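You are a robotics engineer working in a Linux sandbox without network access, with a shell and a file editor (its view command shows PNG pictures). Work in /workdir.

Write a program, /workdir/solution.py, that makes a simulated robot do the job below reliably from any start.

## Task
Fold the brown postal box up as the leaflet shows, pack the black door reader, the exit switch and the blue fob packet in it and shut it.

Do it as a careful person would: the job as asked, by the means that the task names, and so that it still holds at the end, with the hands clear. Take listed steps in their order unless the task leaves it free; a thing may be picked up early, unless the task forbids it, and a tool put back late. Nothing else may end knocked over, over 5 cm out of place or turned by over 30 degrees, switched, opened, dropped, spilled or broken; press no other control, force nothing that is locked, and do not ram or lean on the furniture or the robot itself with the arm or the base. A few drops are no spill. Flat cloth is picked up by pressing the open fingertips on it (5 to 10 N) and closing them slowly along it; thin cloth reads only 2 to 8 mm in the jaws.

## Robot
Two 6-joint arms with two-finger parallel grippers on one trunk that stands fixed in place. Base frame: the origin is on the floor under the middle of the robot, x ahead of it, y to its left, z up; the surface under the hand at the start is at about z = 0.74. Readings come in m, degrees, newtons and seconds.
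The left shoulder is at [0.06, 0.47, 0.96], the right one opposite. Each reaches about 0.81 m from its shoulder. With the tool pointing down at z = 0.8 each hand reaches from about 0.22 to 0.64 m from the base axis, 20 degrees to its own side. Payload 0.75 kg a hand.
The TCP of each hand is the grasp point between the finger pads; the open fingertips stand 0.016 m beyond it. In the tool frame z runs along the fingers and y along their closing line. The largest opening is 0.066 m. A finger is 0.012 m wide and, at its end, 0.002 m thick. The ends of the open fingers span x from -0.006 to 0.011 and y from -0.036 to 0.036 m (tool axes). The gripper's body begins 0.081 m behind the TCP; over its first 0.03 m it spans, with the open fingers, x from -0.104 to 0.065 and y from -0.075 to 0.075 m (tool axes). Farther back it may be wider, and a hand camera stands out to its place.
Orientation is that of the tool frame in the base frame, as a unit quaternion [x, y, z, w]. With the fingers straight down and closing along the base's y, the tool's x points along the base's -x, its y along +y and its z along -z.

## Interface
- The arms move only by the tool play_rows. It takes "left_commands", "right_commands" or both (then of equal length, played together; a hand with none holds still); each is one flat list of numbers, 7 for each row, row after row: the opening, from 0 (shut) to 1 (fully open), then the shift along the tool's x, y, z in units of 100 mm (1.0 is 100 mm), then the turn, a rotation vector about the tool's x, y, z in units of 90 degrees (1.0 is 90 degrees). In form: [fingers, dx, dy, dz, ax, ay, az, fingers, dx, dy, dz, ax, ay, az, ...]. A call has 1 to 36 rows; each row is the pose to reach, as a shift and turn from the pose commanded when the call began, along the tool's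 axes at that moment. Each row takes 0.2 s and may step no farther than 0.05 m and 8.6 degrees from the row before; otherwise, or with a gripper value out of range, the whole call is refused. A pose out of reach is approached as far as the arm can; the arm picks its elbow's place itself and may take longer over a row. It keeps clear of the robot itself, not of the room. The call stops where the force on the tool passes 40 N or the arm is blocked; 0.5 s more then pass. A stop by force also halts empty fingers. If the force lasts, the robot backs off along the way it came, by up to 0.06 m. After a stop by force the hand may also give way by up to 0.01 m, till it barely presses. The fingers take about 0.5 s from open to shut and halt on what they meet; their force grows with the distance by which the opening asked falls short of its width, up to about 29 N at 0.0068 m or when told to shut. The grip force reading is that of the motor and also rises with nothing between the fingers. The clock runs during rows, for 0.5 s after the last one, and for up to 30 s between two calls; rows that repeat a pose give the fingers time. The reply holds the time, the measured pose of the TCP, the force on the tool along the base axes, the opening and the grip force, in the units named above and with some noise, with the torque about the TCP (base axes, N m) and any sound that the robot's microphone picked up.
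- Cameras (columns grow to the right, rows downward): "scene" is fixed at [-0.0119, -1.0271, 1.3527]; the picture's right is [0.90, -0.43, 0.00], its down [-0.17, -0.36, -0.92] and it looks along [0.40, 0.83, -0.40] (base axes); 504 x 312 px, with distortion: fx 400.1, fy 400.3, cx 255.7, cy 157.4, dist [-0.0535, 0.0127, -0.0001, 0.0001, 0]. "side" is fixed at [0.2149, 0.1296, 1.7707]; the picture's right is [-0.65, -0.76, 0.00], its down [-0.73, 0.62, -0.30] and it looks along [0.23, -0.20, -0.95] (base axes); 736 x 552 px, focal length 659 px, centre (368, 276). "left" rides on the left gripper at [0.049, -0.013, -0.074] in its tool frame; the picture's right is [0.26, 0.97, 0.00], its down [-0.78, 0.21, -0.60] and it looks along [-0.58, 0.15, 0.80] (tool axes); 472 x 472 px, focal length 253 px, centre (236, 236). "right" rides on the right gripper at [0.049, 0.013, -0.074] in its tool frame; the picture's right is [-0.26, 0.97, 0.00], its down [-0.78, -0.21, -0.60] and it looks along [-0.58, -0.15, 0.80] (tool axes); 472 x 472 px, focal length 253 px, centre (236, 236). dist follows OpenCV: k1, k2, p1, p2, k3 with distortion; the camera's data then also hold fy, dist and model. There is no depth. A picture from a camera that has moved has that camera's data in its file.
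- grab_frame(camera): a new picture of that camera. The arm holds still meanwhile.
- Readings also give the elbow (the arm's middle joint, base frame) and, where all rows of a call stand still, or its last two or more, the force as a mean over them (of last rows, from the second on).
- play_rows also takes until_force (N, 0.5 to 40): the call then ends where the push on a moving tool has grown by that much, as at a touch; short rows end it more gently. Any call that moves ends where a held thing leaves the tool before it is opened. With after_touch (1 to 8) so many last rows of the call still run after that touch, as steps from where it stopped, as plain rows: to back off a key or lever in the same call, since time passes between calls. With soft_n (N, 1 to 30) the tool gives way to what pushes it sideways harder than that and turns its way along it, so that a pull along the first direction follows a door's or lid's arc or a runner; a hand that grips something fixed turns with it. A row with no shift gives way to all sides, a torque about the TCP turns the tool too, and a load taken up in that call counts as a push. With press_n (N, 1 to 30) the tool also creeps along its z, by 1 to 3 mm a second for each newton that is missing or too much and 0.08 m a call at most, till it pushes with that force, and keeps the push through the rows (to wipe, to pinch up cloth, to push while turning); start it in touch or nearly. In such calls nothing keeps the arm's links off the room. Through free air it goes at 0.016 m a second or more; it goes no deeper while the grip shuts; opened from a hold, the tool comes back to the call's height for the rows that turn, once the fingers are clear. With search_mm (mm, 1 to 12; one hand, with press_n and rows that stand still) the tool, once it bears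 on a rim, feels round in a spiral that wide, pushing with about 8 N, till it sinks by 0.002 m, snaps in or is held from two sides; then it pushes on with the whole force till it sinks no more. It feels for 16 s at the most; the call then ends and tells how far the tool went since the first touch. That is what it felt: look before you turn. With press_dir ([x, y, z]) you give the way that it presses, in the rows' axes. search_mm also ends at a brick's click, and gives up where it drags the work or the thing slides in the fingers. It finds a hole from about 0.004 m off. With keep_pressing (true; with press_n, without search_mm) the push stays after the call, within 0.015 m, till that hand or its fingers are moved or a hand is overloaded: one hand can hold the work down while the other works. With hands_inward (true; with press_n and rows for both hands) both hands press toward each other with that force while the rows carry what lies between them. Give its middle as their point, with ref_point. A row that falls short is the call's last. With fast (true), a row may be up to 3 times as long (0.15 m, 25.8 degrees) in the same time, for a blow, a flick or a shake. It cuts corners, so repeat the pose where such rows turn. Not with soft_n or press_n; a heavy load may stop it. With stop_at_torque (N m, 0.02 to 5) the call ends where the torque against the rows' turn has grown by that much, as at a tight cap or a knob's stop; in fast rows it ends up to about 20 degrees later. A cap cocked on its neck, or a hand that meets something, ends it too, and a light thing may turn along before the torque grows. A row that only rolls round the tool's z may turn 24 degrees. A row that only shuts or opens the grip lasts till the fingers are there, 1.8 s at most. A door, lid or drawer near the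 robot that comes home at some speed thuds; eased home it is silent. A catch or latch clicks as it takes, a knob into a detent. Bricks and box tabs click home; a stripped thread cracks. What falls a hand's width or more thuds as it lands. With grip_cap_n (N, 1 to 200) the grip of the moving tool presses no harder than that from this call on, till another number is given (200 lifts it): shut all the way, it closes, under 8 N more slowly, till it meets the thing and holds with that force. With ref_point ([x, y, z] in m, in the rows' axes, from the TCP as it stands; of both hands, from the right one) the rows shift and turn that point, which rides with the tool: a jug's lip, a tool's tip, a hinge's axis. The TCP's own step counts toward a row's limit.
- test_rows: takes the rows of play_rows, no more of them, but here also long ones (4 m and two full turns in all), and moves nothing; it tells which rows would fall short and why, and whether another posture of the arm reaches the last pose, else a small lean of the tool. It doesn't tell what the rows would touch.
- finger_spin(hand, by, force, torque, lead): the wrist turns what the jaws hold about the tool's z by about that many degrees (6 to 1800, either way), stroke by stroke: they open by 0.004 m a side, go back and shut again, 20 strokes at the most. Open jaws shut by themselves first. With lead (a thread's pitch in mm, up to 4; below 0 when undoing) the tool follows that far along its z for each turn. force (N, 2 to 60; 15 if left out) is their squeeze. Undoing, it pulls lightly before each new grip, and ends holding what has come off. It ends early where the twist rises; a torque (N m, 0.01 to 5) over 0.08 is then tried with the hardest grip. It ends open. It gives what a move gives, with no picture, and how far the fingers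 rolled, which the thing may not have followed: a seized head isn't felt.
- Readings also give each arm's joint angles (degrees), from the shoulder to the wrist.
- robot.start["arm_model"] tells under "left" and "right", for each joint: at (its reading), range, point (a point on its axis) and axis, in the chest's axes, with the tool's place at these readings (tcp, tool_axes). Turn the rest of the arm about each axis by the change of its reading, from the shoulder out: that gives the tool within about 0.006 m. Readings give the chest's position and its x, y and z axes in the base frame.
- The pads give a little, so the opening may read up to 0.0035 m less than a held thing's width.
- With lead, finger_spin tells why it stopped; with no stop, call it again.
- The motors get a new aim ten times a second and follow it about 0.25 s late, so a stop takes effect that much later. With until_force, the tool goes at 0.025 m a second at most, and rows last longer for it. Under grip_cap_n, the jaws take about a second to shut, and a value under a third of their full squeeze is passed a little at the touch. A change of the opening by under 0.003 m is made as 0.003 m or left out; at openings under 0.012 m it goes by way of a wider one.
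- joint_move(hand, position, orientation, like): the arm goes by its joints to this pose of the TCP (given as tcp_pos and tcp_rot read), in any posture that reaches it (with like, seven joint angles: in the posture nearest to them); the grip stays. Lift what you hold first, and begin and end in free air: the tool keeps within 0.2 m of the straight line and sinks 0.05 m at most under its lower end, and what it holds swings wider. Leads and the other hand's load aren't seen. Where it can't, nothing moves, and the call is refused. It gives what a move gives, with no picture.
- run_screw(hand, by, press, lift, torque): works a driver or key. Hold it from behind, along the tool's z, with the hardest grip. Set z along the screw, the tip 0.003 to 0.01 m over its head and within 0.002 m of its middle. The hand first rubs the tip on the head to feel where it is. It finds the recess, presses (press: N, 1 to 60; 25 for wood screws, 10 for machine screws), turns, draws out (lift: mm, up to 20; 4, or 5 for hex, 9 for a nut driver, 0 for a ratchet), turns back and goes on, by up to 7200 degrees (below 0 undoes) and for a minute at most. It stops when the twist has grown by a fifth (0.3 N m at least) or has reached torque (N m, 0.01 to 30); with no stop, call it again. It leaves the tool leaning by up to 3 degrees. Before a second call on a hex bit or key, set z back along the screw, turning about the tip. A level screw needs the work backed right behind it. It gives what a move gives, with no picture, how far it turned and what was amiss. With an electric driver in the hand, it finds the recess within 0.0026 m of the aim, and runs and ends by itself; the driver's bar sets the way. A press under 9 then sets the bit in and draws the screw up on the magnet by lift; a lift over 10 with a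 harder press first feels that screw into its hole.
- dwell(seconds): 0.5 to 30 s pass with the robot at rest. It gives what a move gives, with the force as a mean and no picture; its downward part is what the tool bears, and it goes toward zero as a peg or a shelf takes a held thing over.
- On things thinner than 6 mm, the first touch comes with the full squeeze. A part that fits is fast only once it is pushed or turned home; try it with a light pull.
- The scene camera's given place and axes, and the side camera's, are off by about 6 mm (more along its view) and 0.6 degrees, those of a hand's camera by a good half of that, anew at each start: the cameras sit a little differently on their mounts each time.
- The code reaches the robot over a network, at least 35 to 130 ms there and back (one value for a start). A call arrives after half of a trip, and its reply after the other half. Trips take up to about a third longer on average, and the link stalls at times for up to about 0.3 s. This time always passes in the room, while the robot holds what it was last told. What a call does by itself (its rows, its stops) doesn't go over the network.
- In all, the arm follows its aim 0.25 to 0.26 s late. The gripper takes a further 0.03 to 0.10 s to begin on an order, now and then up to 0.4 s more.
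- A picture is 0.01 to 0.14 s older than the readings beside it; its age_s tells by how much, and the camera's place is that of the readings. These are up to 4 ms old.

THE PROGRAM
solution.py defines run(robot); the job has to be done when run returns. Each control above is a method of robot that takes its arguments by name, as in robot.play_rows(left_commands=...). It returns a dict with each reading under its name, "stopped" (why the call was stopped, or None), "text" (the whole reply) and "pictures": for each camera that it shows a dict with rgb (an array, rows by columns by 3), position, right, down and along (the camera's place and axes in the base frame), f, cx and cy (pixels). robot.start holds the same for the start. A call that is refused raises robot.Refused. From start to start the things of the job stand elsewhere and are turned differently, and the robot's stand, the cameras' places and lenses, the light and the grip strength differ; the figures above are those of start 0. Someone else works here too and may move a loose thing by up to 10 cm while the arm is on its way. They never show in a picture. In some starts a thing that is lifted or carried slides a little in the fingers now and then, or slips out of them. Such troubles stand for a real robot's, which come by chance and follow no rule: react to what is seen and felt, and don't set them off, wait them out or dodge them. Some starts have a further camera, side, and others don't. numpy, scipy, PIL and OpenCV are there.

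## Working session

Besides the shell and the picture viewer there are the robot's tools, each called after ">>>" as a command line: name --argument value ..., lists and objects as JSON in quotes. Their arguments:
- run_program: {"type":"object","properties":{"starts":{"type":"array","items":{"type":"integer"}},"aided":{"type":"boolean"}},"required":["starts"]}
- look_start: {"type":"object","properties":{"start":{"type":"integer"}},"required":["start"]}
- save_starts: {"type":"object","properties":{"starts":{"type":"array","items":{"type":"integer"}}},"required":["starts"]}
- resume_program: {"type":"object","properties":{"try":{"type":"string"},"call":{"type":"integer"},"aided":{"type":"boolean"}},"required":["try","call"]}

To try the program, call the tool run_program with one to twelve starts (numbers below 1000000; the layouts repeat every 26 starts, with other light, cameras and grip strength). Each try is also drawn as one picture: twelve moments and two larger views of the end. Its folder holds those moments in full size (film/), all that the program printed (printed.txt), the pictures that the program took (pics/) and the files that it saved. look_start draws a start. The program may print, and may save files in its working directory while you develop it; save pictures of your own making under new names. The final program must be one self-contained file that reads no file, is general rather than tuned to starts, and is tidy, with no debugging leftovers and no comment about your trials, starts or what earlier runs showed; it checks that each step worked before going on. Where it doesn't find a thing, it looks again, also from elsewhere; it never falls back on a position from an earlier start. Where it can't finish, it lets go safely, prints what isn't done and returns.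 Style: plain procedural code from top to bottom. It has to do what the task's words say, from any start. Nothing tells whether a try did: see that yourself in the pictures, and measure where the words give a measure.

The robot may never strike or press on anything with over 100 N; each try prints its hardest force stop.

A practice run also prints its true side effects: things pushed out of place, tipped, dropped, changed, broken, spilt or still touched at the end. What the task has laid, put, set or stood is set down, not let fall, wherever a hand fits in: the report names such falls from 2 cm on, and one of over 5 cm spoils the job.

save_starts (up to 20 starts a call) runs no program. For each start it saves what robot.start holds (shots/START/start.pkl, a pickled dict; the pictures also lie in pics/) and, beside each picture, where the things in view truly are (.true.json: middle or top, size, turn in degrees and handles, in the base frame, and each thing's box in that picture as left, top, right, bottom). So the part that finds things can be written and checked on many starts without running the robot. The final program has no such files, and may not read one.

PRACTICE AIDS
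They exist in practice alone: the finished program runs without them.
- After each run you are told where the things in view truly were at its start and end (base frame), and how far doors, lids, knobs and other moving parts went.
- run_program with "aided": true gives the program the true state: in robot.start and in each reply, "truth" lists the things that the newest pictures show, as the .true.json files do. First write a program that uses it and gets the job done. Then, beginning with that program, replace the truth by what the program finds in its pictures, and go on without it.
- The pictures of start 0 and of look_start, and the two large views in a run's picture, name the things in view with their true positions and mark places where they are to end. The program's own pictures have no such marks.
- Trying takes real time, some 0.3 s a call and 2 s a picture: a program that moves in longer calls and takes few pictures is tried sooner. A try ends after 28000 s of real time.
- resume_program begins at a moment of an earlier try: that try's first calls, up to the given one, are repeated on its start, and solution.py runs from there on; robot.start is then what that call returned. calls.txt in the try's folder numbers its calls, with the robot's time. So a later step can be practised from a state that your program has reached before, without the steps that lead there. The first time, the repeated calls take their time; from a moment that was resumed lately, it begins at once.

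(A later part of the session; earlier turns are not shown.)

```bash
cd /workdir && cat src/a_base.py src/b_arm.py src/c_move.py
```

```text
import re
from types import SimpleNamespace

import cv2
import numpy as np
from scipy.spatial.transform import Rotation

HANDS = ('left', 'right')
JOINTS = [0, 1, 3, 4, 5, 6]
DOWN = np.diag([-1.0, 1.0, -1.0])
MM = 0.001
TABLE = 0.74
CARD = 3 * MM
JAWS = 0.066

job = SimpleNamespace(carrying=False)
arms = {}


class Trouble(Exception):
    """A step of the job could not be done."""


# ---------------------------------------------------------------- geometry

def turn(vector):
    return cv2.Rodrigues(np.array(vector, float))[0]


def rotvec(R):
    return Rotation.from_matrix(R).as_rotvec()


def rot(axis, degrees):
    return turn(np.eye(3)['xyz'.index(axis)] * np.radians(degrees))


def frame(p=(0, 0, 0), R=np.eye(3)):
    T = np.eye(4)
    T[:3, :3], T[:3, 3] = R, p
    return T


def inv(T):
    return frame(-T[:3, :3].T @ T[:3, 3], T[:3, :3].T)


def apply(T, points):
    return np.asarray(points, float) @ T[:3, :3].T + T[:3, 3]


def nudge(twist):
    return frame(twist[:3], turn(twist[3:]))


def twist_of(T):
    return np.r_[T[:3, 3], rotvec(T[:3, :3])]


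def hinge(point, axis, radians):
    R = turn(np.asarray(axis, float) * radians)
    return frame(point - R @ point, R)


def blend(A, B, share):
    R = A[:3, :3] @ turn(share * rotvec(A[:3, :3].T @ B[:3, :3]))
    return frame(A[:3, 3] + share * (B[:3, 3] - A[:3, 3]), R)


def unit(v):
    v = np.asarray(v, float)
    return v / np.linalg.norm(v, axis=-1, keepdims=True)


def squared_up(R):
    u, _, v = np.linalg.svd(R)
    return u @ v


def cross(a, b):
    return a[..., [1, 2, 0]] * b[..., [2, 0, 1]] - a[..., [2, 0, 1]] * b[..., [1, 2, 0]]


# ---------------------------------------------------------------- arms

def set_up_arms(start):
    for hand in HANDS:
        model, chest = start['arm_model'][hand], np.array(start['chest position'])
        arms[hand] = SimpleNamespace(
            at=np.radians(model['at'])[JOINTS], limits=np.radians(model['range'])[JOINTS],
            points=np.array(model['point'])[JOINTS] + chest, axes=unit(np.array(model['axis'])[JOINTS]),
            tool=frame(model['tcp'] + chest, squared_up(np.transpose(model['tool_axes']))),
            offsets=np.zeros(6), mount=np.zeros(6), grip=start[hand + '_grip_width'] / JAWS, bias=np.zeros(6),
            astray=False, gain=1 / 140)
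    take_readings(start)
    for arm in arms.values():
        aim_at_reading(arm)


def forward(arm, q):
    """Tool pose and Jacobian at these joint angles."""
    T, points, axes = np.eye(4), np.empty((6, 3)), np.empty((6, 3))
    for j in range(6):
        points[j], axes[j] = apply(T, arm.points[j]), T[:3, :3] @ arm.axes[j]
        T = T @ hinge(arm.points[j], arm.axes[j], q[j] - arm.at[j])
    T = T @ arm.tool
    return T, np.vstack([cross(axes, T[:3, 3] - points).T, axes.T])


def solve(arm, T, q):
    """Joint angles near q that give the pose T, and the error that is left."""
    for _ in range(25):
        reached, J = forward(arm, q)
        error = np.r_[T[:3, 3] - reached[:3, 3], rotvec(T[:3, :3] @ reached[:3, :3].T)]
        if np.abs(error).max() < 2e-5:
            break
        step = np.linalg.solve(J.T @ J + 1e-6 * np.eye(6), J.T @ error)
        q = q + step * min(1, 0.4 / np.abs(step).max())
    return q, np.abs(error).max()


def take_readings(reply):
    job.reply = reply
    for hand, arm in arms.items():
        arm.read = frame(reply[hand + '_tcp_pos'], Rotation.from_quat(reply[hand + '_tcp_rot']).as_matrix())
        arm.q = np.radians(reply[hand + '_joint angles'])[JOINTS]
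        reached, J = forward(arm, arm.q)
        arm.q[:3] += np.linalg.solve(J[:3, :3], arm.read[:3, 3] - reached[:3, 3])
        arm.pose = forward(arm, arm.q + arm.offsets)[0]
        arm.width = reply[hand + '_grip_width']
        arm.force = np.array(reply[hand + '_wrist_force'])

DEADBAND = np.radians([0.33, 0.6, 0.35, 0.12, 0.12, 0.12])
STIFFNESS = np.array([62.0, 180.0, 220.0, 60.0, 100.0, 15.0])


def command_for(arm, q, push):
    """The joint command that brings a soft joint with friction to q while the tool pushes with a force."""
    moving = np.abs(q - arm.turned_at) > np.radians(0.08)
    arm.heading = np.where(moving, np.sign(q - arm.turned_at), arm.heading)
    arm.turned_at = np.where(moving, q, arm.turned_at)
    load = forward(arm, q)[1].T @ push / STIFFNESS if np.any(push) else 0
    return np.clip(q + arm.bias + DEADBAND * arm.heading + load, arm.limits[:, 0] + 0.01, arm.limits[:, 1] - 0.01)


def way(T=None, grip=None, push=None):
    """A waypoint: true tool pose, opening in m and the force to push with. What is left out stays."""
    return SimpleNamespace(T=T, grip=grip, push=None if push is None else np.r_[push, 0, 0, 0][:6])


def leaned_in(arm, T):
    """The pose, leaned about the TCP as far as it takes for the wrist to be within the arm's reach."""
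    wrist = apply(T, [0, 0, -0.2]) - arm.points[1]
    axis, excess = cross(T[:3, 2], unit(wrist)), np.clip(np.linalg.norm(wrist) - 0.59, 0, 0.04)
    return frame(T[:3, 3], turn(axis * excess / (0.2 * axis @ axis + 1e-3)) @ T[:3, :3])


def plan_rows(paths, step):
    rows = {hand: [] for hand in paths}
    for i in range(max(len(path) for path in paths.values())):
        legs, count = {}, 1
        for hand, path in paths.items():
            arm, goal = arms[hand], path[min(i, len(path) - 1)]
            legs[hand] = [(arm.aim, arm.aim if goal.T is None else goal.T),
                          (arm.grip, arm.grip if goal.grip is None else goal.grip / JAWS),
                          (arm.push, arm.push if goal.push is None else np.array(goal.push, float))]
            change = twist_of(inv(arm.aim) @ legs[hand][0][1])
            count = max(count, np.linalg.norm(change[:3]) / step,
                        np.degrees(np.linalg.norm(change[3:])) / min(6, step * 600),
                        np.linalg.norm(arm.push - legs[hand][2][1]) / 3)
        count = int(np.ceil(count - 1e-6))
        for hand, (poses, grips, pushes) in legs.items():
            arm = arms[hand]
            for share in np.arange(1, count + 1) / count:
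                arm.aim = leaned_in(arm, blend(*poses, share))
                arm.grip = grips[0] + share * (grips[1] - grips[0])
                arm.push = pushes[0] + share * (pushes[1] - pushes[0])
                q, error = solve(arm, arm.aim, arm.aim_q + arm.offsets)
                if error > 1e-3:
                    raise Trouble(f'the {hand} hand cannot reach {arm.aim[:3, 3].round(3)}')
                arm.aim_q = q - arm.offsets
                rows[hand].append((forward(arm, command_for(arm, arm.aim_q, arm.push))[0], arm.grip))
    return rows


def send(rows, **options):
    """Plays rows of (commanded pose, opening), split so that they keep within the limits of a call."""
    fine = {hand: [] for hand in rows}
    last = {hand: arms[hand].sent for hand in rows}
    for i in range(len(next(iter(rows.values())))):
        changes = [twist_of(inv(last[hand]) @ rows[hand][i][0]) for hand in rows]
        count = 1 + int(max(max(np.linalg.norm(c[:3]) / 0.045, np.linalg.norm(c[3:]) / 0.135) for c in changes))
        for hand in rows:
            T, grip = rows[hand][i]
            fine[hand] += [(blend(last[hand], T, (k + 1) / count), grip) for k in range(count)]
            last[hand] = T
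    while next(iter(fine.values())):
        count = min(36, len(next(iter(fine.values()))))
        for hand in fine:
            turns = [np.linalg.norm(twist_of(inv(arms[hand].sent) @ T)[3:]) for T, _ in fine[hand][:count]]
            count = next((k for k, angle in enumerate(turns) if angle > 2), count)
        commands = {}
        for hand in fine:
            flat, back = [], inv(arms[hand].sent)
            for T, grip in fine[hand][:count]:
                change = twist_of(back @ T)
                flat += [np.clip(grip, 0, 1), *change[:3] * 10, *change[3:] / (np.pi / 2)]
            commands[hand + '_commands'] = [float(v) for v in flat]
            arms[hand].sent = T
        take_readings(job.robot.play_rows(**commands, **options))
        for hand, arm in arms.items():
            arm.astray |= f'{hand} hand out of reach' in job.reply['text']
        stop = job.reply['stopped'] or ''
        if 'left the tool' in stop and not job.carrying:
            row = int(re.search(r'row (\d+)', stop)[1])
            return carry_on({hand: steps[min(row, len(steps) - 1):] for hand, steps in fine.items()}, options)
        if stop:
            reply = job.reply
            for hand in fine:
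                aim_at_reading(arms[hand])
            if any(np.any(arm.push) for arm in arms.values()):
                carry_on({hand: [(arms[hand].sent, arms[hand].grip)] for hand in fine}, {})
            job.reply = reply
            return
        fine = {hand: steps[count:] for hand, steps in fine.items()}


def carry_on(rows, options):
    """A stop sets both arms' commands to where they stand. This goes on, and gives the idle arm its push back."""
    count = len(next(iter(rows.values())))
    rows = {hand: rows.get(hand, [(arm.sent, arm.grip)] * count) for hand, arm in arms.items()}
    for arm in arms.values():
        arm.sent = arm.read
    send(rows, **options)


def aim_at_reading(arm):
    arm.sent, arm.aim, arm.aim_q, arm.turned_at = arm.read, arm.pose, arm.q.copy(), arm.q.copy()
    arm.heading, arm.push = np.zeros(6), np.zeros(6)


def reset_command(hand):
    """In free air: sets the arm's command anew, after the robot has cut one short."""
    arm, T = arms[hand], arms[hand].read
    take_readings(job.robot.joint_move(hand=hand, position=T[:3, 3].tolist(), like=job.reply[hand + '_joint angles'],
                                       orientation=Rotation.from_matrix(T[:3, :3]).as_quat().tolist()))
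    aim_at_reading(arm)
    arm.sent, arm.astray, arm.bias = T, False, np.zeros(6)


def move(step=0.03, rest=0, options=None, **paths):
    """Moves one hand or both through their waypoints, in step."""
    paths = {hand: path if isinstance(path, list) else [path] for hand, path in paths.items()}
    rows = plan_rows(paths, step)
    send({hand: steps + steps[-1:] * rest for hand, steps in rows.items()}, **(options or {}))


def miss(hand):
    arm = arms[hand]
    return np.r_[arm.aim[:3, 3] - arm.pose[:3, 3], rotvec(arm.aim[:3, :3] @ arm.pose[:3, :3].T)]


def learn(hand, gain=0.7, free=()):
    """Takes the hand's miss into its joint bias, except along the directions left free."""
    arm, error = arms[hand], miss(hand)
    for direction in free:
        error[:3] -= unit(direction) * (error[:3] @ unit(direction))
    J = forward(arm, arm.q + arm.offsets)[1]
    change = np.linalg.solve(J.T @ J + 1e-5 * np.eye(6), J.T @ error)
    arm.bias = np.clip(arm.bias + gain * change, -0.1, 0.1)
    arm.heading = np.where(np.abs(change) > np.radians(0.1), np.sign(change), arm.heading)
    return np.linalg.norm(error[:3]) + 0.03 * np.linalg.norm(error[3:])


def settle(*hands, within=1.3 * MM, tries=4, free=()):
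    """Corrects the command until the hands stand where they are meant to."""
    for _ in range(tries):
        off = []
        for hand in hands:
            arm = arms[hand]
            before = arm.bias, arm.heading
            if learn(hand, free=free) > within:
                off.append(hand)
            else:
                arm.bias, arm.heading = before
        if not off:
            return True
        move(**{hand: way() for hand in off})
    return False
```

```bash
cd /workdir && cat src/g_moves.py
```

```text
# ---------------------------------------------------------------- moves round the box (mm, in the box's frame)

CORNER = np.array([8.5, 0, 16.6])
WIDE = JAWS / MM


def heading(degrees, lean=0):
    """The tool's axes when its tips lean toward this heading, with the closing line level."""
    return rot('z', degrees) @ rot('y', -lean) @ DOWN


def placed(point, R, finger=0, width=WIDE):
    """The tool pose that puts one fingertip (1 or -1; 0 for the middle between them) at a point."""
    return job.box @ frame((point - R @ (CORNER + [0, finger * width / 2, 0])) * MM, R)


def raised(T, height):
    return frame([0, 0, height * MM]) @ T


def backed(T, distance):
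    return T @ frame([0, 0, -distance * MM])


def pose_of(panel, angles):
    return folded({**job.angles, **angles})[panel]


def on_panel(panel, point, angles):
    return apply(pose_of(panel, angles), np.array(point, float) * MM) / MM


def fingertip(hand, finger):
    arm = arms[hand]
    return apply(inv(job.box) @ arm.pose, (CORNER + [0, finger * arm.width / MM / 2, 0]) * MM) / MM


def wrench(T, *loads):
    """The force and torque at the TCP that make up these (point, force) pairs."""
    total = np.zeros(6)
    for point, force in loads:
        force = job.box[:3, :3] @ force
        total += np.r_[force, cross(apply(job.box, point * MM) - T[:3, 3], force)]
    return total


def within_reach(arm, T):
    wrist = apply(T, [0, 0, -0.2]) - arm.points[1]
    return frame(unit(wrist) * min(0, 0.578 - np.linalg.norm(wrist))) @ T


def travel(hand, T, grip=None):
    """Lifts the hand above the box, carries it over with the wrist unwound and lowers it to T."""
    arm = arms[hand]
    top = max(apply(pose, body.corners)[:, 2].max() for pose, body in box_solids(job.box, job.angles))
    level = max(top, TABLE + 0.03) + 0.05
    first, last = (within_reach(arm, raised(pose, max(0, level - pose[2, 3]) / MM)) for pose in (arm.aim, T))
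    if arm.astray:
        move(**{hand: way(first)})
        reset_command(hand)
    start = end = solve(arm, first, arm.aim_q + arm.offsets)[0]
    for share in np.linspace(0.1, 1, 10):
        end = solve(arm, blend(first, last, share), end)[0]
    if np.cos(end[3]) < -0.3:
        end = end * [1, 1, 1, 1, -1, 1] + [0, 0, 0, np.pi, 0, np.pi]
    end = (end + np.pi) % (2 * np.pi) - np.pi
    path = [frame(blend(first, last, share)[:3, 3], forward(arm, start + share * (end - start))[0][:3, :3])
            for share in np.linspace(0, 1, 2 + int(np.abs(end - start).max()))]
    move(**{hand: [way(first)] + [way(pose, grip) for pose in path[1:]] + [way(T)]}, step=0.04)


def release(hand, height=40):
    """Takes the push off and lifts the hand."""
    arm = arms[hand]
    move(**{hand: [way(push=[0, 0, 0]), way(raised(arm.aim, 6)), way(raised(arm.aim, height))]}, step=0.012)


def park(hand):
    travel(hand, frame([0.33, 0.36 if hand == 'left' else -0.33, 0.97], DOWN), JAWS)


def wait(seconds):
    take_readings(job.robot.dwell(seconds=seconds))


def look_from(hand, T):
    """A picture from this pose of the hand, or from as near to it as the arm reaches."""
    travel(hand, within_reach(arms[hand], T), JAWS)
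    move(**{hand: way()})
    return look(hand)


def survey(hand, expected=None, steps=(4,)):
    """Looks at the box from its front (left hand) or from behind its lid, and from farther off if need be."""
    expected, shots = expected or {}, []
    middle = 0.35 * sum(PANELS[panel][1][0] for panel in expected) / max(1, len(expected))
    y, R = (115, heading(-90, 5)) if hand == 'left' else (-275, heading(90, 5))
    for x, out, z in ((middle, 1, 185), (-40, 1.15, 240), (40, 1.15, 240)):
        shots = shots[-1:] + [look_from(hand, placed(np.array([x, y * out, z + (job.angles['back wall'] > 25) * 40]), R))]
        place, angles, agrees = fit_box(shots, expected, steps)
        if agrees:
            job.box, job.angles = place, angles
            return
        steps = (30, 15, 8, 4)
    raise Trouble('the box is not to be seen')


def bear_down(hand, push_for, load, force):
    """Presses down until the wrist reads this force; gives the load that had to be asked for."""
    for _ in range(3):
        short = force - arms[hand].force[2]
        if abs(short) < 4:
            break
        load = np.clip(load + 0.7 * short, 2, 32)
        move(**{hand: way(push=push_for(load))})
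    return load


def pin(hand, x, y, R, force=20, z=3):
    """Holds the card down with the shut fingers."""
    T = placed(np.array([x, y, z]), R)
    travel(hand, raised(T, 10), 0)
    settle(hand, within=3 * MM, tries=2)
    move(**{hand: [way(T), way(push=-10 * Z)]}, step=0.005)
    bear_down(hand, lambda load: -load * Z, 10, force)


def slide_blank(goal):
    """Slides the blank with a fingertip of each hand on it."""
    spots = {'left': (np.array([-20, 20, 3]), heading(-50, 15)), 'right': (np.array([-20, -230, 3]), heading(40, 15))}
    for hand, spot in spots.items():
        travel(hand, raised(placed(*spot), 10), 0)
    move(**{hand: [way(placed(*spot)), way(push=-4 * Z)] for hand, spot in spots.items()}, step=0.005)
    along = unit(goal[:3, 3] - job.box[:3, 3])
    job.box = frame(along * 5 * MM) @ goal
    move(**{hand: [way(push=5 * along - 4 * Z), way(placed(*spot))] for hand, spot in spots.items()}, step=0.008, rest=2)
    move(**{hand: [way(push=[0, 0, 0]), way(raised(arms[hand].aim, 15))] for hand in HANDS}, step=0.01)
    job.box = goal
    park('right')


def slide_tray(goal):
    """Slides the box by its front wall."""
    grasp = inv(job.box) @ placed(np.array([-5.5, 78, 22]), DOWN)
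    travel('left', raised(job.box @ grasp, 40), 0.03)
    move(left=[way(job.box @ grasp), way(grip=0)], rest=3, step=0.015)
    move(left=way(goal @ grasp), step=0.012)
    settle('left', within=2 * MM, tries=2)
    job.box = goal
    move(left=[way(grip=0.025), way(), way(raised(goal @ grasp, 60))], step=0.02)


def bring_to(x, y, within):
    """Slides the box to where the hands reach it best, if it is not there, and gets them out of the way."""
    for attempt in range(4):
        off = place_of(job.box) - [x, y, 0]
        if np.linalg.norm(off * [1, 1, 0.15]) < (within + 3 * attempt) * MM:
            break
        (slide_tray if job.angles['inner wall'] > 75 else slide_blank)(standing(x, y, 0))
        survey('left', steps=(8, 4))
    else:
        raise Trouble('the box does not slide')
    if attempt:
        park('left')


def spanning(inner, outer, R, finger):
    """The tool pose nearest to the axes R with one fingertip at outer and the other at inner."""
    axis = cross(R[:, 1], finger * unit(outer - inner))
    return placed((inner + outer) / 2, turn(axis) @ R)


def prise(hand, panel, edge, R, top=34):
    """Bends a flat flap up: one finger holds the card down while the other grips the flap's edge and lifts it.
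    Tells whether the edge was still between the fingers at the top."""
    arm, (_, middle, out, _) = arms[hand], PANELS[panel]
    finger, length = np.sign(R[:, 1] @ out), np.subtract(edge, middle) @ out[:2] + 3 * (panel == 'inner wall')
    outer = np.array([*edge, -0.5]) + out * 4.5
    inner = outer - out * WIDE + 3.5 * Z
    T, load = spanning(inner, outer, R, finger), 14
    travel(hand, raised(T, 9), JAWS)
    settle(hand)
    move(**{hand: [way(T), way(push=wrench(T, (inner, -load * Z), (outer, -2 * Z)))]}, step=0.004)
    load = bear_down(hand, lambda load: wrench(T, (inner, -load * Z), (outer, -2 * Z)), load, 24)
    rp('press', hand, panel)
    move(**{hand: way(grip=0)}, rest=5, options=dict(grip_cap_n=10))
    rp('squeeze', hand, panel)
    first, inner, span = arm.pose, fingertip(hand, -finger), arm.width / MM
    arm.aim, arm.aim_q, arm.turned_at = first, arm.q.copy(), arm.q.copy()

    def stage(degrees):
        angle = np.radians(degrees)
        run, rise = span - length * (1 - np.cos(angle)), length * np.sin(angle) - 3
        tilt, width = np.arctan2(rise, run) + 3 / span, np.hypot(run, rise)
        swing = hinge(inner * MM, cross(out, Z), tilt)
        T = job.box @ swing @ frame(out * (width - span) / 2 * MM) @ inv(job.box) @ first
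        lift = min(2.5, 12 * angle) * Z - (2 + 14 * tilt) * out
        return way(T, push=wrench(T, (inner, -load * Z), (inner + out * run + Z * rise, lift)))

    for angles in ([0], [3, 6], [9, 12, 15], np.arange(18, top + 1, 3)):
        if job.reply['stopped'] or arm.width < 0.04:
            break
        load = np.clip(load + 0.6 * (30 - arm.force[2]), 8, 32)
        move(**{hand: [stage(angle) for angle in angles]}, step=0.006)
        rp('lifted %.0f' % load, hand, panel)
    else:
        wait(3)
    lifted = arm.width > 0.04 and fingertip(hand, finger)[2] > 0.35 * length
    move(**{hand: way(push=arm.push / 4)})
    move(**{hand: way(grip=JAWS)}, rest=1, options=dict(grip_cap_n=200))
    release(hand)
    return lifted


def sweep(hand, panel, edge, R, top, end=None, tilt=20):
    """Folds a bent flap over with the pad of one finger and holds it there till the crease has set."""
    arm, (_, middle, out, _) = arms[hand], PANELS[panel]
    finger, length, shove = np.sign(R[:, 1] @ out), np.subtract(edge, middle) @ out[:2], 7 - tilt / 8

    def stage(angle):
        axes = pose_of(panel, {panel: angle})[:3, :3]
        under = turn(cross(Z, out) * np.radians(np.interp(angle, [30, 80], [tilt, 0])))
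        depth = np.interp(angle, [5, 30], [9, max(9, length / 5)])
        tip = on_panel(end or panel, [*edge, 0], {panel: angle}) - depth * (under @ Z if angle < 90 else axes @ out)
        tip[2] = max(tip[2], 2.5)
        push = axes @ (Z * np.interp(angle, [15, 90], [100, 200]) / length - out * np.interp(angle, [30, 70], [shove, 0]))
        return placed(tip, under @ R, finger), job.box[:3, :3] @ push

    start = job.angles[panel]
    T, outward = stage(start)[0], job.box[:3, :3] @ out
    travel(hand, raised(frame(outward * 11 * MM) @ T, 3), JAWS)
    settle(hand, within=2 * MM)
    path = [way(T), way(push=-outward * (shove if start < 45 else 2)), way()]
    path += [way(T, push=push) for T, push in map(stage, np.linspace(start, top, 2 + int((top - start) / 7))[1:])]
    move(**{hand: path}, step=0.006)
    rp('swept', hand, panel)
    for _ in range(4):
        if top > 135:
            reached = 180 - np.degrees(np.arcsin(min(1, (fingertip(hand, finger)[2] - 1.5) / (length - 11))))
            move(**{hand: way(push=arm.push[:3] - np.clip(0.45 * (top - reached), -5, 5) * (0.3 * outward + Z))})
            rp('firm %d' % reached, hand, panel)
        wait(1.5)
    rp('held', hand, panel)
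    back = [stage(angle)[0] for angle in np.linspace(top, 0.6 * (top - 22), 6)]
    clear = frame(outward * 10 * MM) @ back[-1]
    move(**{hand: [way(T, push=[0, 0, 0]) for T in back] + [way(clear), way(raised(clear, 40))]}, step=0.012)


def fold_ear(ear, top=161):
    """Takes an ear between the fingers and turns it in about its crease, far enough for the crease to set."""
    side, (x, y), out, _ = PANELS[ear]
    down, along = -np.sign(x) * X, np.sign(x * y) * Y
    on_ear = frame((np.array([x, y, 1.5]) - 13 * down + 38 * out - 2 * along) * MM,
                   np.transpose([along, cross(down, along), down]))

    def stage(angle, tilt=91):
        return job.box @ pose_of(ear, {side: tilt, ear: angle}) @ on_ear

    first = frame(stage(job.angles[ear], job.angles[side])[:3, 3], stage(job.angles[ear], 93)[:3, :3])
    travel('left', first @ frame([0, 0, -0.03]), 0.03)
    settle('left', within=3 * MM, tries=1)
    move(left=[way(first), way(grip=4.5 * MM), way()], step=0.008)
    rp('forked', 'left', ear, side)
    move(left=[way(stage(angle)) for angle in np.linspace(job.angles[ear], top, 13)])
    wait(6)
    rp('held', 'left', ear, side)
    back = [stage(angle) for angle in np.linspace(top, 0.62 * (top - 15), 6)]
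    move(left=[way(T) for T in back] + [way(grip=0.022), way(), way(back[-1] @ frame([0, 0, -0.04]))], step=0.012)


def roll_over():
    """Curls the inner wall down over the ears, pinches it to the front wall and drags its tabs into their slots.
    Tells whether they clicked."""
    arm = arms['left']

    def stage(y, z, outer, tilt, push=(0, 0), shut=False):
        R, width = rot('x', -tilt) @ DOWN, min(WIDE, (outer - y) / np.cos(np.radians(tilt)))
        return way(placed(np.array([0, y, z]), R, -1, width) @ frame([0.006, 0, 0]), 0 if shut else width * MM,
                   job.box[:3, :3] @ np.r_[0, push])

    def behind(front):
        return stage(*on_panel('inner wall', [0, 155, 0], {'front wall': front})[1:], 200, 30, [-2, 0])

    def go(path, **options):
        move(left=path, step=0.005, options=options)
        rp('roll', 'left', 'front wall', 'wall top', 'inner wall', 'far side', 'near side', 'far front ear')

    front = job.angles['front wall']
    if job.angles['wall top'] < 25:
        start = behind(front - 16)
        upright = [behind(angle) for angle in np.linspace(front, 88, 5)] + [stage(66, 63, 105, 30, [-5, -5])]
    else:
        start, upright = stage(78, 68, 200, 30), [stage(52, 68, 112, 30, [-2, 0]), stage(48, 62, 86, 30, [-4, 0])]
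    travel('left', start.T, JAWS)
    settle('left', within=2 * MM, tries=2)
    go(upright + [stage(60, 51, 84, 30, [-2, -8]), stage(60, 44, 83.5, 30, [-2, -7])])
    go([stage(52, 35, 83.5, 20, [-2, -3]), stage(47, 23, 83.5, 8, [-2, -2])])
    for _ in range(3):
        go([stage(52, 15, 85, -2), stage(56, 9.5, 86, -4), stage(62, 9, 86, -4), stage(68, 9, 86, -4)] + [way(grip=0)] * 3)
        go([stage(74, 9, 83 - 0.7 * min(0, tilt), tilt, shut=True) for tilt in (-3, -2, -1, 0, 1, 2, 1, 0)])
        if arm.width < 0.011:
            break
    go([way()] * 3, grip_cap_n=13)
    clicked = False
    for load in (16, 20, 24, 28, 32):
        if clicked or job.reply['stopped'] or arm.width > 0.012:
            break
        go([way(push=-load * Z), way()])
        clicked = 'click' in job.reply['text']
    if clicked:
        go([way(push=[0, 0, 0]), way(grip=0.02), way()], grip_cap_n=200)
    else:
        go([stage(60, 11, 84, 0), stage(47, 23, 84, 8), stage(42, 45, 100, 20), stage(50, 70, 115, 20)], grip_cap_n=200)
    release('left', 70)
    return clicked


def lift_lid(top=52):
    """Lifts the lid by its near wing till the back crease has set, so that a finger fits under it."""
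    def stage(angle):
        angles = {'back wall': 0.85 * angle, 'lid': 0.15 * angle, 'near wing': job.angles['near wing'] + 5}
        return placed(on_panel('near wing', [-107, -203, 1.5], angles) - [0, 5.5, 6], heading(90))

    travel('right', raised(stage(0), 35), 0.026)
    settle('right', within=2 * MM, tries=2)
    move(right=way(stage(0)), step=0.012)
    move(right=way(grip=0), rest=4, options=dict(grip_cap_n=10))
    move(right=[way(stage(angle)) for angle in np.linspace(4, top, 13)], step=0.012)
    rp('lid up', 'right', 'back wall', 'lid', 'near wing', 'lid flap')
    wait(5)
    move(right=[way(stage(angle)) for angle in np.linspace(top, 22, 6)], step=0.015)
    move(right=[way(grip=0.024), way(), way(raised(stage(22), 45))], options=dict(grip_cap_n=200), step=0.015)


def behind_lid(back, lid, width, x=0, inset=20):
    """The hand's pose with one finger on the lid's outer face, this far from its front edge."""
    along = rot('x', min(-back - lid, -45 if width else -68))[:, 1]
    tip = on_panel('lid', [x, -284, 0 if width else -2], {'back wall': back, 'lid': lid}) + inset * along
    return placed(tip, rot('x', 45) @ DOWN, -1, width)


def get_behind_lid(width, x=0):
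    T = frame(job.box[:3, :3] @ [0, -0.01, -0.006]) @ behind_lid(job.angles['back wall'], job.angles['lid'], width, x)
    travel('right', T @ frame([0, 0, -0.035]), width * MM)
    move(right=way(T), step=0.012)


def swing_back_up():
    get_behind_lid(WIDE)
    path = [(back, 0) for back in np.linspace(job.angles['back wall'], 88, 12)] + [(90, 6), (90, 12)]
    move(right=[way(behind_lid(*angles, WIDE)) for angles in path], step=0.012)
    rp('upright', 'right', 'back wall', 'lid', 'near wing', 'far wing', 'lid flap')
    wait(6)
    move(right=[way(behind_lid(back, 0, WIDE)) for back in np.linspace(90, 48, 6)], step=0.02)
    move(right=way(arms['right'].aim @ frame([0, 0, -0.06])))


def swing_lid_shut():
    """The right hand swings the lid over; the left takes it on, tucks the flap in and presses the lid home."""
    def tuck(y, z, tilt=11, push=(0, 0)):
        return way(placed(np.array([-30, y, z]), rot('x', -tilt) @ DOWN, 1), JAWS, job.box[:3, :3] @ np.r_[0, push])

    pin('left', -55, 79.5, rot('x', -40) @ DOWN, 13, 51)
    get_behind_lid(0, 35)
    path = [behind_lid(back, 0, 0, 35) for back in np.linspace(job.angles['back wall'], 90, 8)]
    path += [behind_lid(90, lid, 0, 35, 20 + lid) for lid in np.linspace(6, 57, 9)]
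    move(right=[way(T) for T in path], step=0.012)
    rp('over', 'right', 'back wall', 'lid', 'near wing', 'far wing', 'lid flap')
    release('left', 8)
    move(left=[way(placed(np.array([-50, 125, 80]), rot('x', -35) @ DOWN, 1, 0)),
               way(placed(np.array([-40, 125, 160]), rot('x', -20) @ DOWN, 1, 0)), tuck(110, 160), tuck(85, 160)])
    move(left=[tuck(88, 130), tuck(98, 88, push=(0, -2))], step=0.008)
    stop = placed(np.array([20, -86, 38]), rot('x', 45) @ DOWN, 0, 0)
    move(right=[way(T @ frame([0, 0, -back])) for T, back in ((arms['right'].aim, 0.02), (stop, 0.05), (stop, 0.008))])
    settle('right', within=2 * MM, tries=2)
    move(right=way(stop), step=0.004)
    for y, z, push in ((84, 78, (-2, -2)), (72, 70, (-3, -2)), (70, 63, (-3, -2)), (71, 57, (-3, -2))):
        move(left=tuck(y, z, push=push), right=way(push=job.box[:3, :3] @ Y * -0.6 * push[0]), step=0.004)
        rp('tuck', 'left', 'back wall', 'lid', 'near wing', 'far wing', 'lid flap')
    move(left=tuck(88, 57, push=(0, -1)), right=way(push=[0, 0, 0]), step=0.004)
    move(left=[tuck(92, 60, 0, (0, -4)), tuck(92, 52, 0, (0, -4)), tuck(92, 52, 0, (0, -10))], step=0.004)
    wait(8)
    rp('pressed', 'left', 'back wall', 'lid', 'near wing', 'far wing', 'lid flap')
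    move(right=way(stop @ frame([0, 0, -0.06])))
    release('left', 60)
```

```bash
cd /workdir && cat src/d_see.py src/e_box.py src/f_find.py
```

```text
# ---------------------------------------------------------------- pictures

TABLE_GREEN = np.array([0.79, 1.0, 0.8], np.float32)


def shot_of(picture, hand):
    """A hand camera's picture, white-balanced on the table and NaN on the hands, with what tells where it was taken."""
    arm, rgb = arms[hand], picture['rgb'].astype(np.float32)
    red, green, blue = rgb[::3, ::3].reshape(-1, 3).T
    table = (green > 1.1 * red) & (green > 1.05 * blue) & (green > 70)
    if table.sum() > 1000:
        arm.gain = TABLE_GREEN / np.median([red[table], green[table], blue[table]], 1)
    rgb = cv2.GaussianBlur(rgb * arm.gain, (0, 0), 0.7)
    given = frame(picture['position'], squared_up(np.transpose([picture['right'], picture['down'], picture['along']])))
    shot = SimpleNamespace(rgb=rgb, light=rgb.max(2), hand=hand, f=picture['f'], centre=np.array([picture['cx'], picture['cy']]),
                           q=arm.q.copy(), width=arm.width, on_tool=inv(forward(arm, arm.q)[0]) @ given)
    back = inv(camera_of(shot))
    hands = [(back @ T, body) for name, each in arms.items() for T, body in hand_solids(each, name != hand)]
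    shot.rgb[cv2.dilate(silhouette(shot, hands, 1), np.ones((13, 13))) > 0] = np.nan
    return shot


def look(hand):
    return shot_of(job.robot.grab_frame(camera=hand)['pictures'][hand], hand)


def camera_of(shot):
    arm = arms[shot.hand]
    return forward(arm, shot.q + arm.offsets)[0] @ shot.on_tool @ nudge(arm.mount)


def pixels(shot, points):
    """Pixel places of points given in the camera's axes."""
    return shot.centre + shot.f * points[..., :2] / np.maximum(points[..., 2:], 1e-3)


def sample(image, places):
    """The image's values at these pixel places; NaN outside it."""
    flat = np.clip(places - 0.5, -9, 9999).astype(np.float32).reshape(-1, 2)
    grid = np.vstack([flat, np.zeros((-len(flat) % 512 + 512, 2), np.float32)]).reshape(-1, 512, 2)
    values = cv2.remap(image, grid[..., 0], grid[..., 1], cv2.INTER_LINEAR, borderValue=np.nan)
    return values.ravel()[:len(flat)].reshape(places.shape[:-1])


def warmth(shot):
    """About 0.27 on card, under 0.1 on grey things and 0 on the table."""
    red, blue = shot.rgb[..., 0], shot.rgb[..., 2]
    return (red - blue) / (red + blue + 0.1)


# ---------------------------------------------------------------- fitting solids to pictures

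def solid(corners, edges, spacing=4):
    """A convex solid (mm): its corners, and points along its edges, each with a neighbour on the same edge."""
    corners, pairs = np.array(corners, float), []
    for a, b in corners[np.array(edges)]:
        length = np.linalg.norm(b - a)
        for s in np.linspace(2.5, length - 2.5, int(length / spacing) * (length > 10)):
            pairs.append([a + (b - a) * s / length, a + (b - a) * (s + 1) / length])
    return SimpleNamespace(corners=corners * MM, points=np.array(pairs) * MM)


def slab(outline, thickness):
    n = len(outline)
    edges = [(i + k, (i + 1) % n + k) for i in range(n) for k in (0, n)] + [(i, i + n) for i in range(n)]
    return solid([(x, y, z) for z in (0, thickness) for x, y in outline], edges)


def silhouette(shot, solids, scale):
    """A mask of the (pose in the camera's axes, solid) pairs, at this scale of the picture."""
    mask = np.zeros((np.array(shot.rgb.shape[:2]) * scale).astype(int), np.float32)
    for T, body in solids:
        corners = apply(T, body.corners)
        ahead, behind = corners[corners[:, 2] > 0.02], corners[corners[:, 2] <= 0.02]
        if len(ahead):
            share = (ahead[:, None, 2:] - 0.02) / (ahead[:, None, 2:] - behind[:, 2:])
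            corners = np.vstack([ahead, *(ahead[:, None] + share * (behind - ahead[:, None]))])
            hull = cv2.convexHull(((pixels(shot, corners) * scale - 0.5) * 16).astype(np.int32))
            cv2.fillConvexPoly(mask, hull, 1, shift=4)
    return mask


def edge_pixels(shot, solids):
    return pixels(shot, np.vstack([apply(T, body.points) for T, body in solids]))


def outline_of(shot, solids, reach):
    """Which edge points lie on the silhouette's rim, with their pixel places and outward normals."""
    mask, pairs = silhouette(shot, solids, 2), edge_pixels(shot, solids)
    at, normal = pairs[:, 0], unit((pairs[:, 1] - pairs[:, 0])[:, ::-1] * [1, -1] + 1e-9)
    normal *= np.where(sample(mask, 2 * (at + 1.5 * normal)) < 0.5, 1, -1)[:, None]
    covered = [sample(mask, 2 * (at + d * normal)) for d in (-1.5, 0.9, 2 + reach / 2, 2 + reach)]
    rim = np.flatnonzero((covered[0] > 0.5) & (covered[1] < 0.5) & ~(covered[2] > 0.5) & ~(covered[3] > 0.5))
    return rim, at[rim], normal[rim]


def find_steps(image, at, normal, reach):
    """Along each normal, the offset at which the image falls most, and by how much."""
    steps = np.arange(-reach - 1.5, reach + 1.6, 0.5)
    values = sample(image, at[:, None] + steps[None, :, None] * normal[:, None])
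    fall, steps = np.nan_to_num(values[:, :-4] - values[:, 4:]), steps[2:-2]
    best = 1 + np.argmax((fall * (1 - 0.3 * np.abs(steps) / reach))[:, 1:-1], 1)
    a, b, c = (fall[np.arange(len(best)), best + k] for k in (-1, 0, 1))
    offset = steps[best] + 0.5 * np.clip(0.5 * (a - c) / np.minimum(a - 2 * b + c, -1e-9), -1, 1)
    return offset, np.where((a > 0) & (c > 0), b, 0)


def fit_edges(views, values, spread, reaches, least):
    """Moves the solids' rims onto the steps in the pictures. A view is (shot, image, solids for the values).
    Gives the values, their information matrix and the number of edge points that fit."""
    first, spread = values, np.array(spread, float)
    for reach in reaches:
        rates, offsets, scale = [], [], 0.5 + reach / 8
        for shot, image, solids_at in views:
            rim, at, normal = outline_of(shot, solids_at(values), reach)
            offset, strength = find_steps(image, at, normal, reach)
            moved = [edge_pixels(shot, solids_at(values + step))[rim, 0] for step in np.diag(spread) / 100]
            rates.append(100 * ((moved - at) * normal).sum(2).T[strength > least] / scale)
            offsets.append(offset[strength > least] / scale)
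        J, offset, step = np.vstack(rates), np.concatenate(offsets), np.zeros(len(values))
        for share in (4, 2, 1.5, 1, 1, 1):
            weight = 1 / (1 + ((offset - J @ step) / share) ** 2) ** 2
            information = (J.T * weight) @ J
            step = np.linalg.solve(information + np.eye(len(values)), (J.T * weight) @ offset + (first - values) / spread)
        values = values + step * spread
    return values, information / np.outer(spread, spread), int((weight > 0.3).sum())


def fit_area(views, values, scans):
    """Moves the solids so that they cover the most of the pictures' likeness, one value at a time.
    A scan is (which value, the changes to try, the cost of a unit of change)."""
    small = [cv2.resize(np.nan_to_num(image), None, fx=0.5, fy=0.5, interpolation=cv2.INTER_AREA) for _, image, _ in views]
    for index, changes, cost in scans:
        trials = values + np.outer(changes, np.eye(len(values))[index])
        scores = [sum((silhouette(shot, solids_at(trial), 0.5) * image).sum()
                      for (shot, _, solids_at), image in zip(views, small)) for trial in trials]
        values = trials[np.argmax(scores - cost * np.abs(changes))]
    return values


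def place_scans(*steps):
    """Scans for x, y and turn, from coarse to fine steps (mm)."""
    return [(i, np.arange(-3, 4) * step * MM * (5 if i == 2 else 1), 1) for step in steps for i in range(3)]


# ---------------------------------------------------------------- the box (mm on the flat blank)
# The box's frame lies under the middle of its base, with the front wall toward +y and the lid toward -y.

X, Y, Z = np.eye(3)


def both_halves(half):
    return half + [(-x, y) for x, y in half[::-1]]


PANELS = {  # panel: parent, middle of its crease, direction in which it reaches out, outline
    'base': (None, (0, 0), Z, both_halves([(91.5, 81.5), (91.5, -81.5)])),
    'front wall': ('base', (0, 81.5), Y, both_halves([(92.5, 129), (92.5, 81.5)])),
    'wall top': ('front wall', (0, 129), Y, both_halves([(88.5, 136), (88.5, 129)])),
    'inner wall': ('wall top', (0, 136), Y, both_halves([(35, 186), (65, 186), (67, 183), (86, 183), (88.5, 136)])),
    'back wall': ('base', (0, -81.5), -Y, both_halves([(91, -81.5), (91, -130)])),
    'lid': ('back wall', (0, -130), -Y, both_halves([(87, -130), (87, -283)])),
    'lid flap': ('lid', (0, -283), -Y, both_halves([(82, -283), (71, -322)]))}
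for side, s in (('far', 1), ('near', -1)):
    for name, parent, middle, out, outline in (
            ('side', 'base', (91.5, 0), s * X, [(91.5, 78.5), (139.5, 78.5), (139.5, -78.5), (91.5, -78.5)]),
            ('front ear', side + ' side', (116.5, 78.5), Y, [(94.4, 78.5), (94.4, 138.5), (127, 138.5), (138, 118), (138, 78.5)]),
            ('back ear', side + ' side', (116.5, -78.5), -Y, [(94.4, -78.5), (94.4, -133.5), (127, -133.5), (138, -113), (138, -78.5)]),
            ('wing', 'lid', (87, -208), s * X, [(87, -135), (98, -139), (110, -150), (120, -165), (127.5, -180), (127.5, -260.5), (87, -275)])):
        PANELS[f'{side} {name}'] = (parent, (s * middle[0], middle[1]), out, [(s * x, y) for x, y in outline])
SLABS = {panel: slab(outline, 3) for panel, (_, _, _, outline) in PANELS.items()}


def folded(angles):
    """For each panel, what takes its points from the flat blank to where these fold angles (degrees) put them."""
    poses = {None: np.eye(4)}
    for panel, (parent, middle, out, _) in PANELS.items():
        poses[panel] = poses[parent] @ hinge(np.array([*middle, 1.5]) * MM, cross(out, Z), np.radians(angles.get(panel, 0)))
    return poses


def box_solids(T, angles):
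    poses = folded(angles)
    return [(T @ poses[panel], body) for panel, body in SLABS.items()]


def standing(x, y, yaw, z=TABLE):
    return frame([x, y, z], turn([0, 0, yaw]))


def place_of(T):
    return np.array([T[0, 3], T[1, 3], np.arctan2(T[1, 0], T[0, 0])])


# ---------------------------------------------------------------- finding the hands, the box and the goods

def finger(mirror, length):
    tips = np.array([[8.1, 0.8, 18.4], [-1.9, 0.45, 17.4]])
    ridges = np.array([[0.21, 0.42, -1], [-0.35, 0.09, -1], [0.21, 0.09, -1], [-0.35, 0.42, -1]])
    corners = np.vstack([tips, np.vstack([tips, tips]) + length * ridges])
    return solid(corners * [1, mirror, 1], [(0, 1), (0, 2), (1, 3)], 1.5)


TIPS, FINGERS = ({mirror: finger(mirror, length) for mirror in (1, -1)} for length in (25, 75))
PALM = slab(both_halves([(100, 75), (100, -75)]), -220)


def hand_solids(arm, whole):
    fingers = [(arm.pose @ frame([0, mirror * arm.width / 2, 0]), body) for mirror, body in FINGERS.items()]
    return fingers + [(arm.pose @ frame([-0.015, 0, -0.05]), PALM)] * whole


def sight_fingers(shot):
    """Where the camera sits on the tool, by the open fingertips in its picture."""
    def solids_at(mount):
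        return [(inv(shot.on_tool @ nudge(mount)) @ frame([0, mirror * shot.width / 2, 0]), body) for mirror, body in TIPS.items()]

    view = shot, -np.minimum(shot.light, 1.1), solids_at
    return fit_edges([view], arms[shot.hand].mount, [0.004] * 3 + [0.007] * 3, (20, 12, 6, 3, 2), 0.15)


def sight_blank(shot, reaches):
    """Where the camera stands in the flat blank's frame."""
    camera = inv(job.box) @ camera_of(shot)
    view = shot, shot.rgb[..., 0] - shot.rgb[..., 2], lambda twist: box_solids(inv(camera @ nudge(twist)), {})
    twist, information, count = fit_edges([view], np.zeros(6), np.repeat([0.001, 0.004], 3) * reaches[0], reaches, 0.1)
    return camera @ nudge(twist), information, count


def root_of(information, noise):
    """Square root of an information matrix after this much more noise."""
    blurred = np.linalg.solve(np.eye(6) + information @ np.diag(np.repeat(noise, 3) ** 2), information)
    values, vectors = np.linalg.eigh((blurred + blurred.T) / 2)
    return (vectors * np.sqrt(np.maximum(values, 0))).T


def fit_arms(sights, mounts):
    """Fits the joints' zero errors, the hand cameras' mounts and the blank's place to all sights of it."""
    spread = np.tile([0.02, 0.015, 0.015, 0.04, 0.04, 0.05] + [0.003] * 3 + [0.005] * 3, 2)

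    def errors(values):
        job.box = standing(*values[24:])
        for arm, part in zip(arms.values(), values[:24].reshape(2, 12)):
            arm.offsets, arm.mount = part[:6], part[6:]
        parts = [root @ twist_of(inv(job.box @ camera) @ camera_of(shot)) for shot, camera, root in sights]
        parts += [root @ (arms[hand].mount - mount) for hand, mount, root in mounts]
        return np.concatenate([values[:24] / spread, *parts])

    values = np.concatenate([np.r_[arm.offsets, arm.mount] for arm in arms.values()] + [place_of(job.box)])
    for _ in range(3):
        error = errors(values)
        J = np.transpose([(errors(values + step) - error) / 1e-6 for step in 1e-6 * np.eye(27)])
        weight = np.r_[np.ones(24), 1 / (1 + (error[24:] / max(3, 3 * np.median(np.abs(error[24:])))) ** 2)]
        values = values - np.linalg.solve((J.T * weight) @ J + np.eye(27), (J.T * weight) @ error)
    error = errors(values)
    take_readings(job.reply)
    for arm in arms.values():
        arm.aim = forward(arm, arm.aim_q + arm.offsets)[0]
    return np.sqrt(np.mean(error[24:] ** 2))


def card_likeness(shot):
    likeness = np.clip((warmth(shot) - 0.18) / 0.05, -1, 1)
    return cv2.dilate(np.nan_to_num(likeness, nan=-1), np.ones((3, 3))) + 0 * likeness


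def fit_box(shots, expected, steps):
    """Fits the box's place and fold angles to pictures; panels with an expected angle are sought at any angle.
    Gives the place, the angles and whether they agree with the pictures."""
    angles = {**job.angles, **expected}
    panels = [panel for panel in PANELS if panel in expected or abs(angles.get(panel, 0)) > 4]

    def views(image_of):
        return [(shot, image_of(shot), lambda values, back=inv(camera_of(shot)): box_solids(
            back @ standing(*values[:3]), {**angles, **dict(zip(panels, values[3:]))})) for shot in shots]

    values = np.r_[place_of(job.box), [angles[panel] for panel in panels]]
    swings = [(3 + panels.index(panel), np.arange(-70 if 'ear' in panel else 0, 161, 5) - angle, 1) for panel, angle in expected.items()]
    values[:3] = fit_area(views(card_likeness), values, swings + place_scans(*steps))[:3]
    values = fit_area(views(card_likeness), values, swings + place_scans(2))
    spread = [0.003, 0.003, 0.02] + [3 if panel in expected else 0.4 for panel in panels]
    values = fit_edges(views(warmth), values, spread, (6, 4, 3, 2), 0.05)[0]
    falls = []
    for shot, image, solids_at in views(warmth):
        _, at, normal = outline_of(shot, solids_at(values), 4)
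        falls += list(sample(image, at - 4 * normal) - sample(image, at + 4 * normal))
    seen, right = np.isfinite(falls).sum(), (np.array(falls) > 0.08).sum()
    job.quality = right, right / max(seen, 1)
    return standing(*values[:3]), {**angles, **dict(zip(panels, values[3:]))}, right > max(40, 0.72 * seen)


GOODS = {'door reader': (90, 44, 18), 'exit switch': (70, 44, 18), 'fob packet': (70, 45, 17)}
GRID = 2 * MM


def from_above(shot, image, middle, reach):
    """The image laid on the level plane through a point, this far round it, and the places of its cells."""
    steps = np.arange(-reach, reach, GRID)
    cells = middle + np.stack(np.broadcast_arrays(steps[:, None], steps, 0), -1)
    return sample(image, pixels(shot, apply(inv(camera_of(shot)), cells))), cells


def ramp(values, zero, one):
    return np.clip((values - zero) / (one - zero), 0, 1)


def closed(image, size):
    """The image with its lows filled in where they are at most this many cells wide."""
    return cv2.morphologyEx(np.nan_to_num(image), cv2.MORPH_CLOSE, np.ones((size + 1, size + 1))) + 0 * image


def marks_of(name, red, green, blue):
    """What tells one of the goods: (feature, weight, where on it in mm, the feature's value where unseen)."""
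    length, width, _ = GOODS[name]
    tint = (red - green) / (red + green + 0.1)
    grey = ramp(np.abs(tint - 0.01), 0.075, 0.05)

    def out(u, v):
        return np.maximum(np.abs(u) - length / 2, np.abs(v) - width / 2)

    if name == 'exit switch':
        ink = ramp(green / (closed(green, 4) + 0.01), 0.96, 0.8)
        return [(ramp(tint, -0.04, -0.18), 0.7, lambda u, v: ramp(np.hypot(u - 13, v), 13, 10), 0.3),
                (1 - grey, -0.7, lambda u, v: ramp(np.hypot(u - 13, v), 13, 16) * ramp(out(u, v), -1, -4), 0.3),
                (ink * grey, 0.5, lambda u, v: ramp(np.abs(u + 18), 13, 10) * ramp(np.abs(v), 6, 2), 0),
                (ink, -0.8, lambda u, v: ramp(np.abs(v), 6, 9) * ramp(out(u, v), -3, -6) * (u < 0), 0)]
    colour = grey * ramp(green, 0.85, 0.45) if name == 'door reader' else ramp((blue - red) / (blue + red + 0.1), 0.1, 0.25)
    colour = closed(colour, 6)
    return [(colour, 1, lambda u, v: ramp(out(u, v), 1, -2) * ramp(out(u, v), -12, -8), 0.3),
            (colour, -1, lambda u, v: ramp(out(u, v), 0, 6) * ramp(out(u, v), 12, 10), 0.3)]


def find_good(shot, name, near, within):
    """The pose of one of the goods if it lies at the height of a point and this near to it, else None."""
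    face = near + Z * GOODS[name][2] * MM * (1 if name == 'exit switch' else 0.75)
    planes = [from_above(shot, shot.rgb[..., k].copy(), face, within + 0.06) for k in range(3)]
    marks, cells = marks_of(name, *(plane for plane, _ in planes)), planes[0][1]
    yaws, scores = np.radians(np.arange(0, 360 if name == 'exit switch' else 180, 6)), []
    for yaw in yaws:
        u, v = np.tensordot(turn([0, 0, -yaw])[:2, :2], np.mgrid[-33:34, -33:34] * GRID / MM, 1)
        scores.append(sum(weight * cv2.filter2D(np.nan_to_num(feature, nan=unseen), -1, where(u, v) / where(u, v).sum())
                          for feature, weight, where, unseen in marks))
    scores = np.array(scores) * (np.abs(cells - face).max(2) < within)
    best = np.unravel_index(scores.argmax(), scores.shape)
    job.quality = scores[best], 0
    if scores[best] < 0.5:
        return None
    weights = np.maximum(scores - scores[best] + 0.04, 0) * (np.linalg.norm(cells - cells[best[1:]], axis=2) < 0.02)
    x, y, _ = np.tensordot(weights.sum(0), cells) / weights.sum()
    return standing(x, y, np.angle(weights.sum((1, 2)) @ np.exp(2j * yaws)) / 2, near[2])
```

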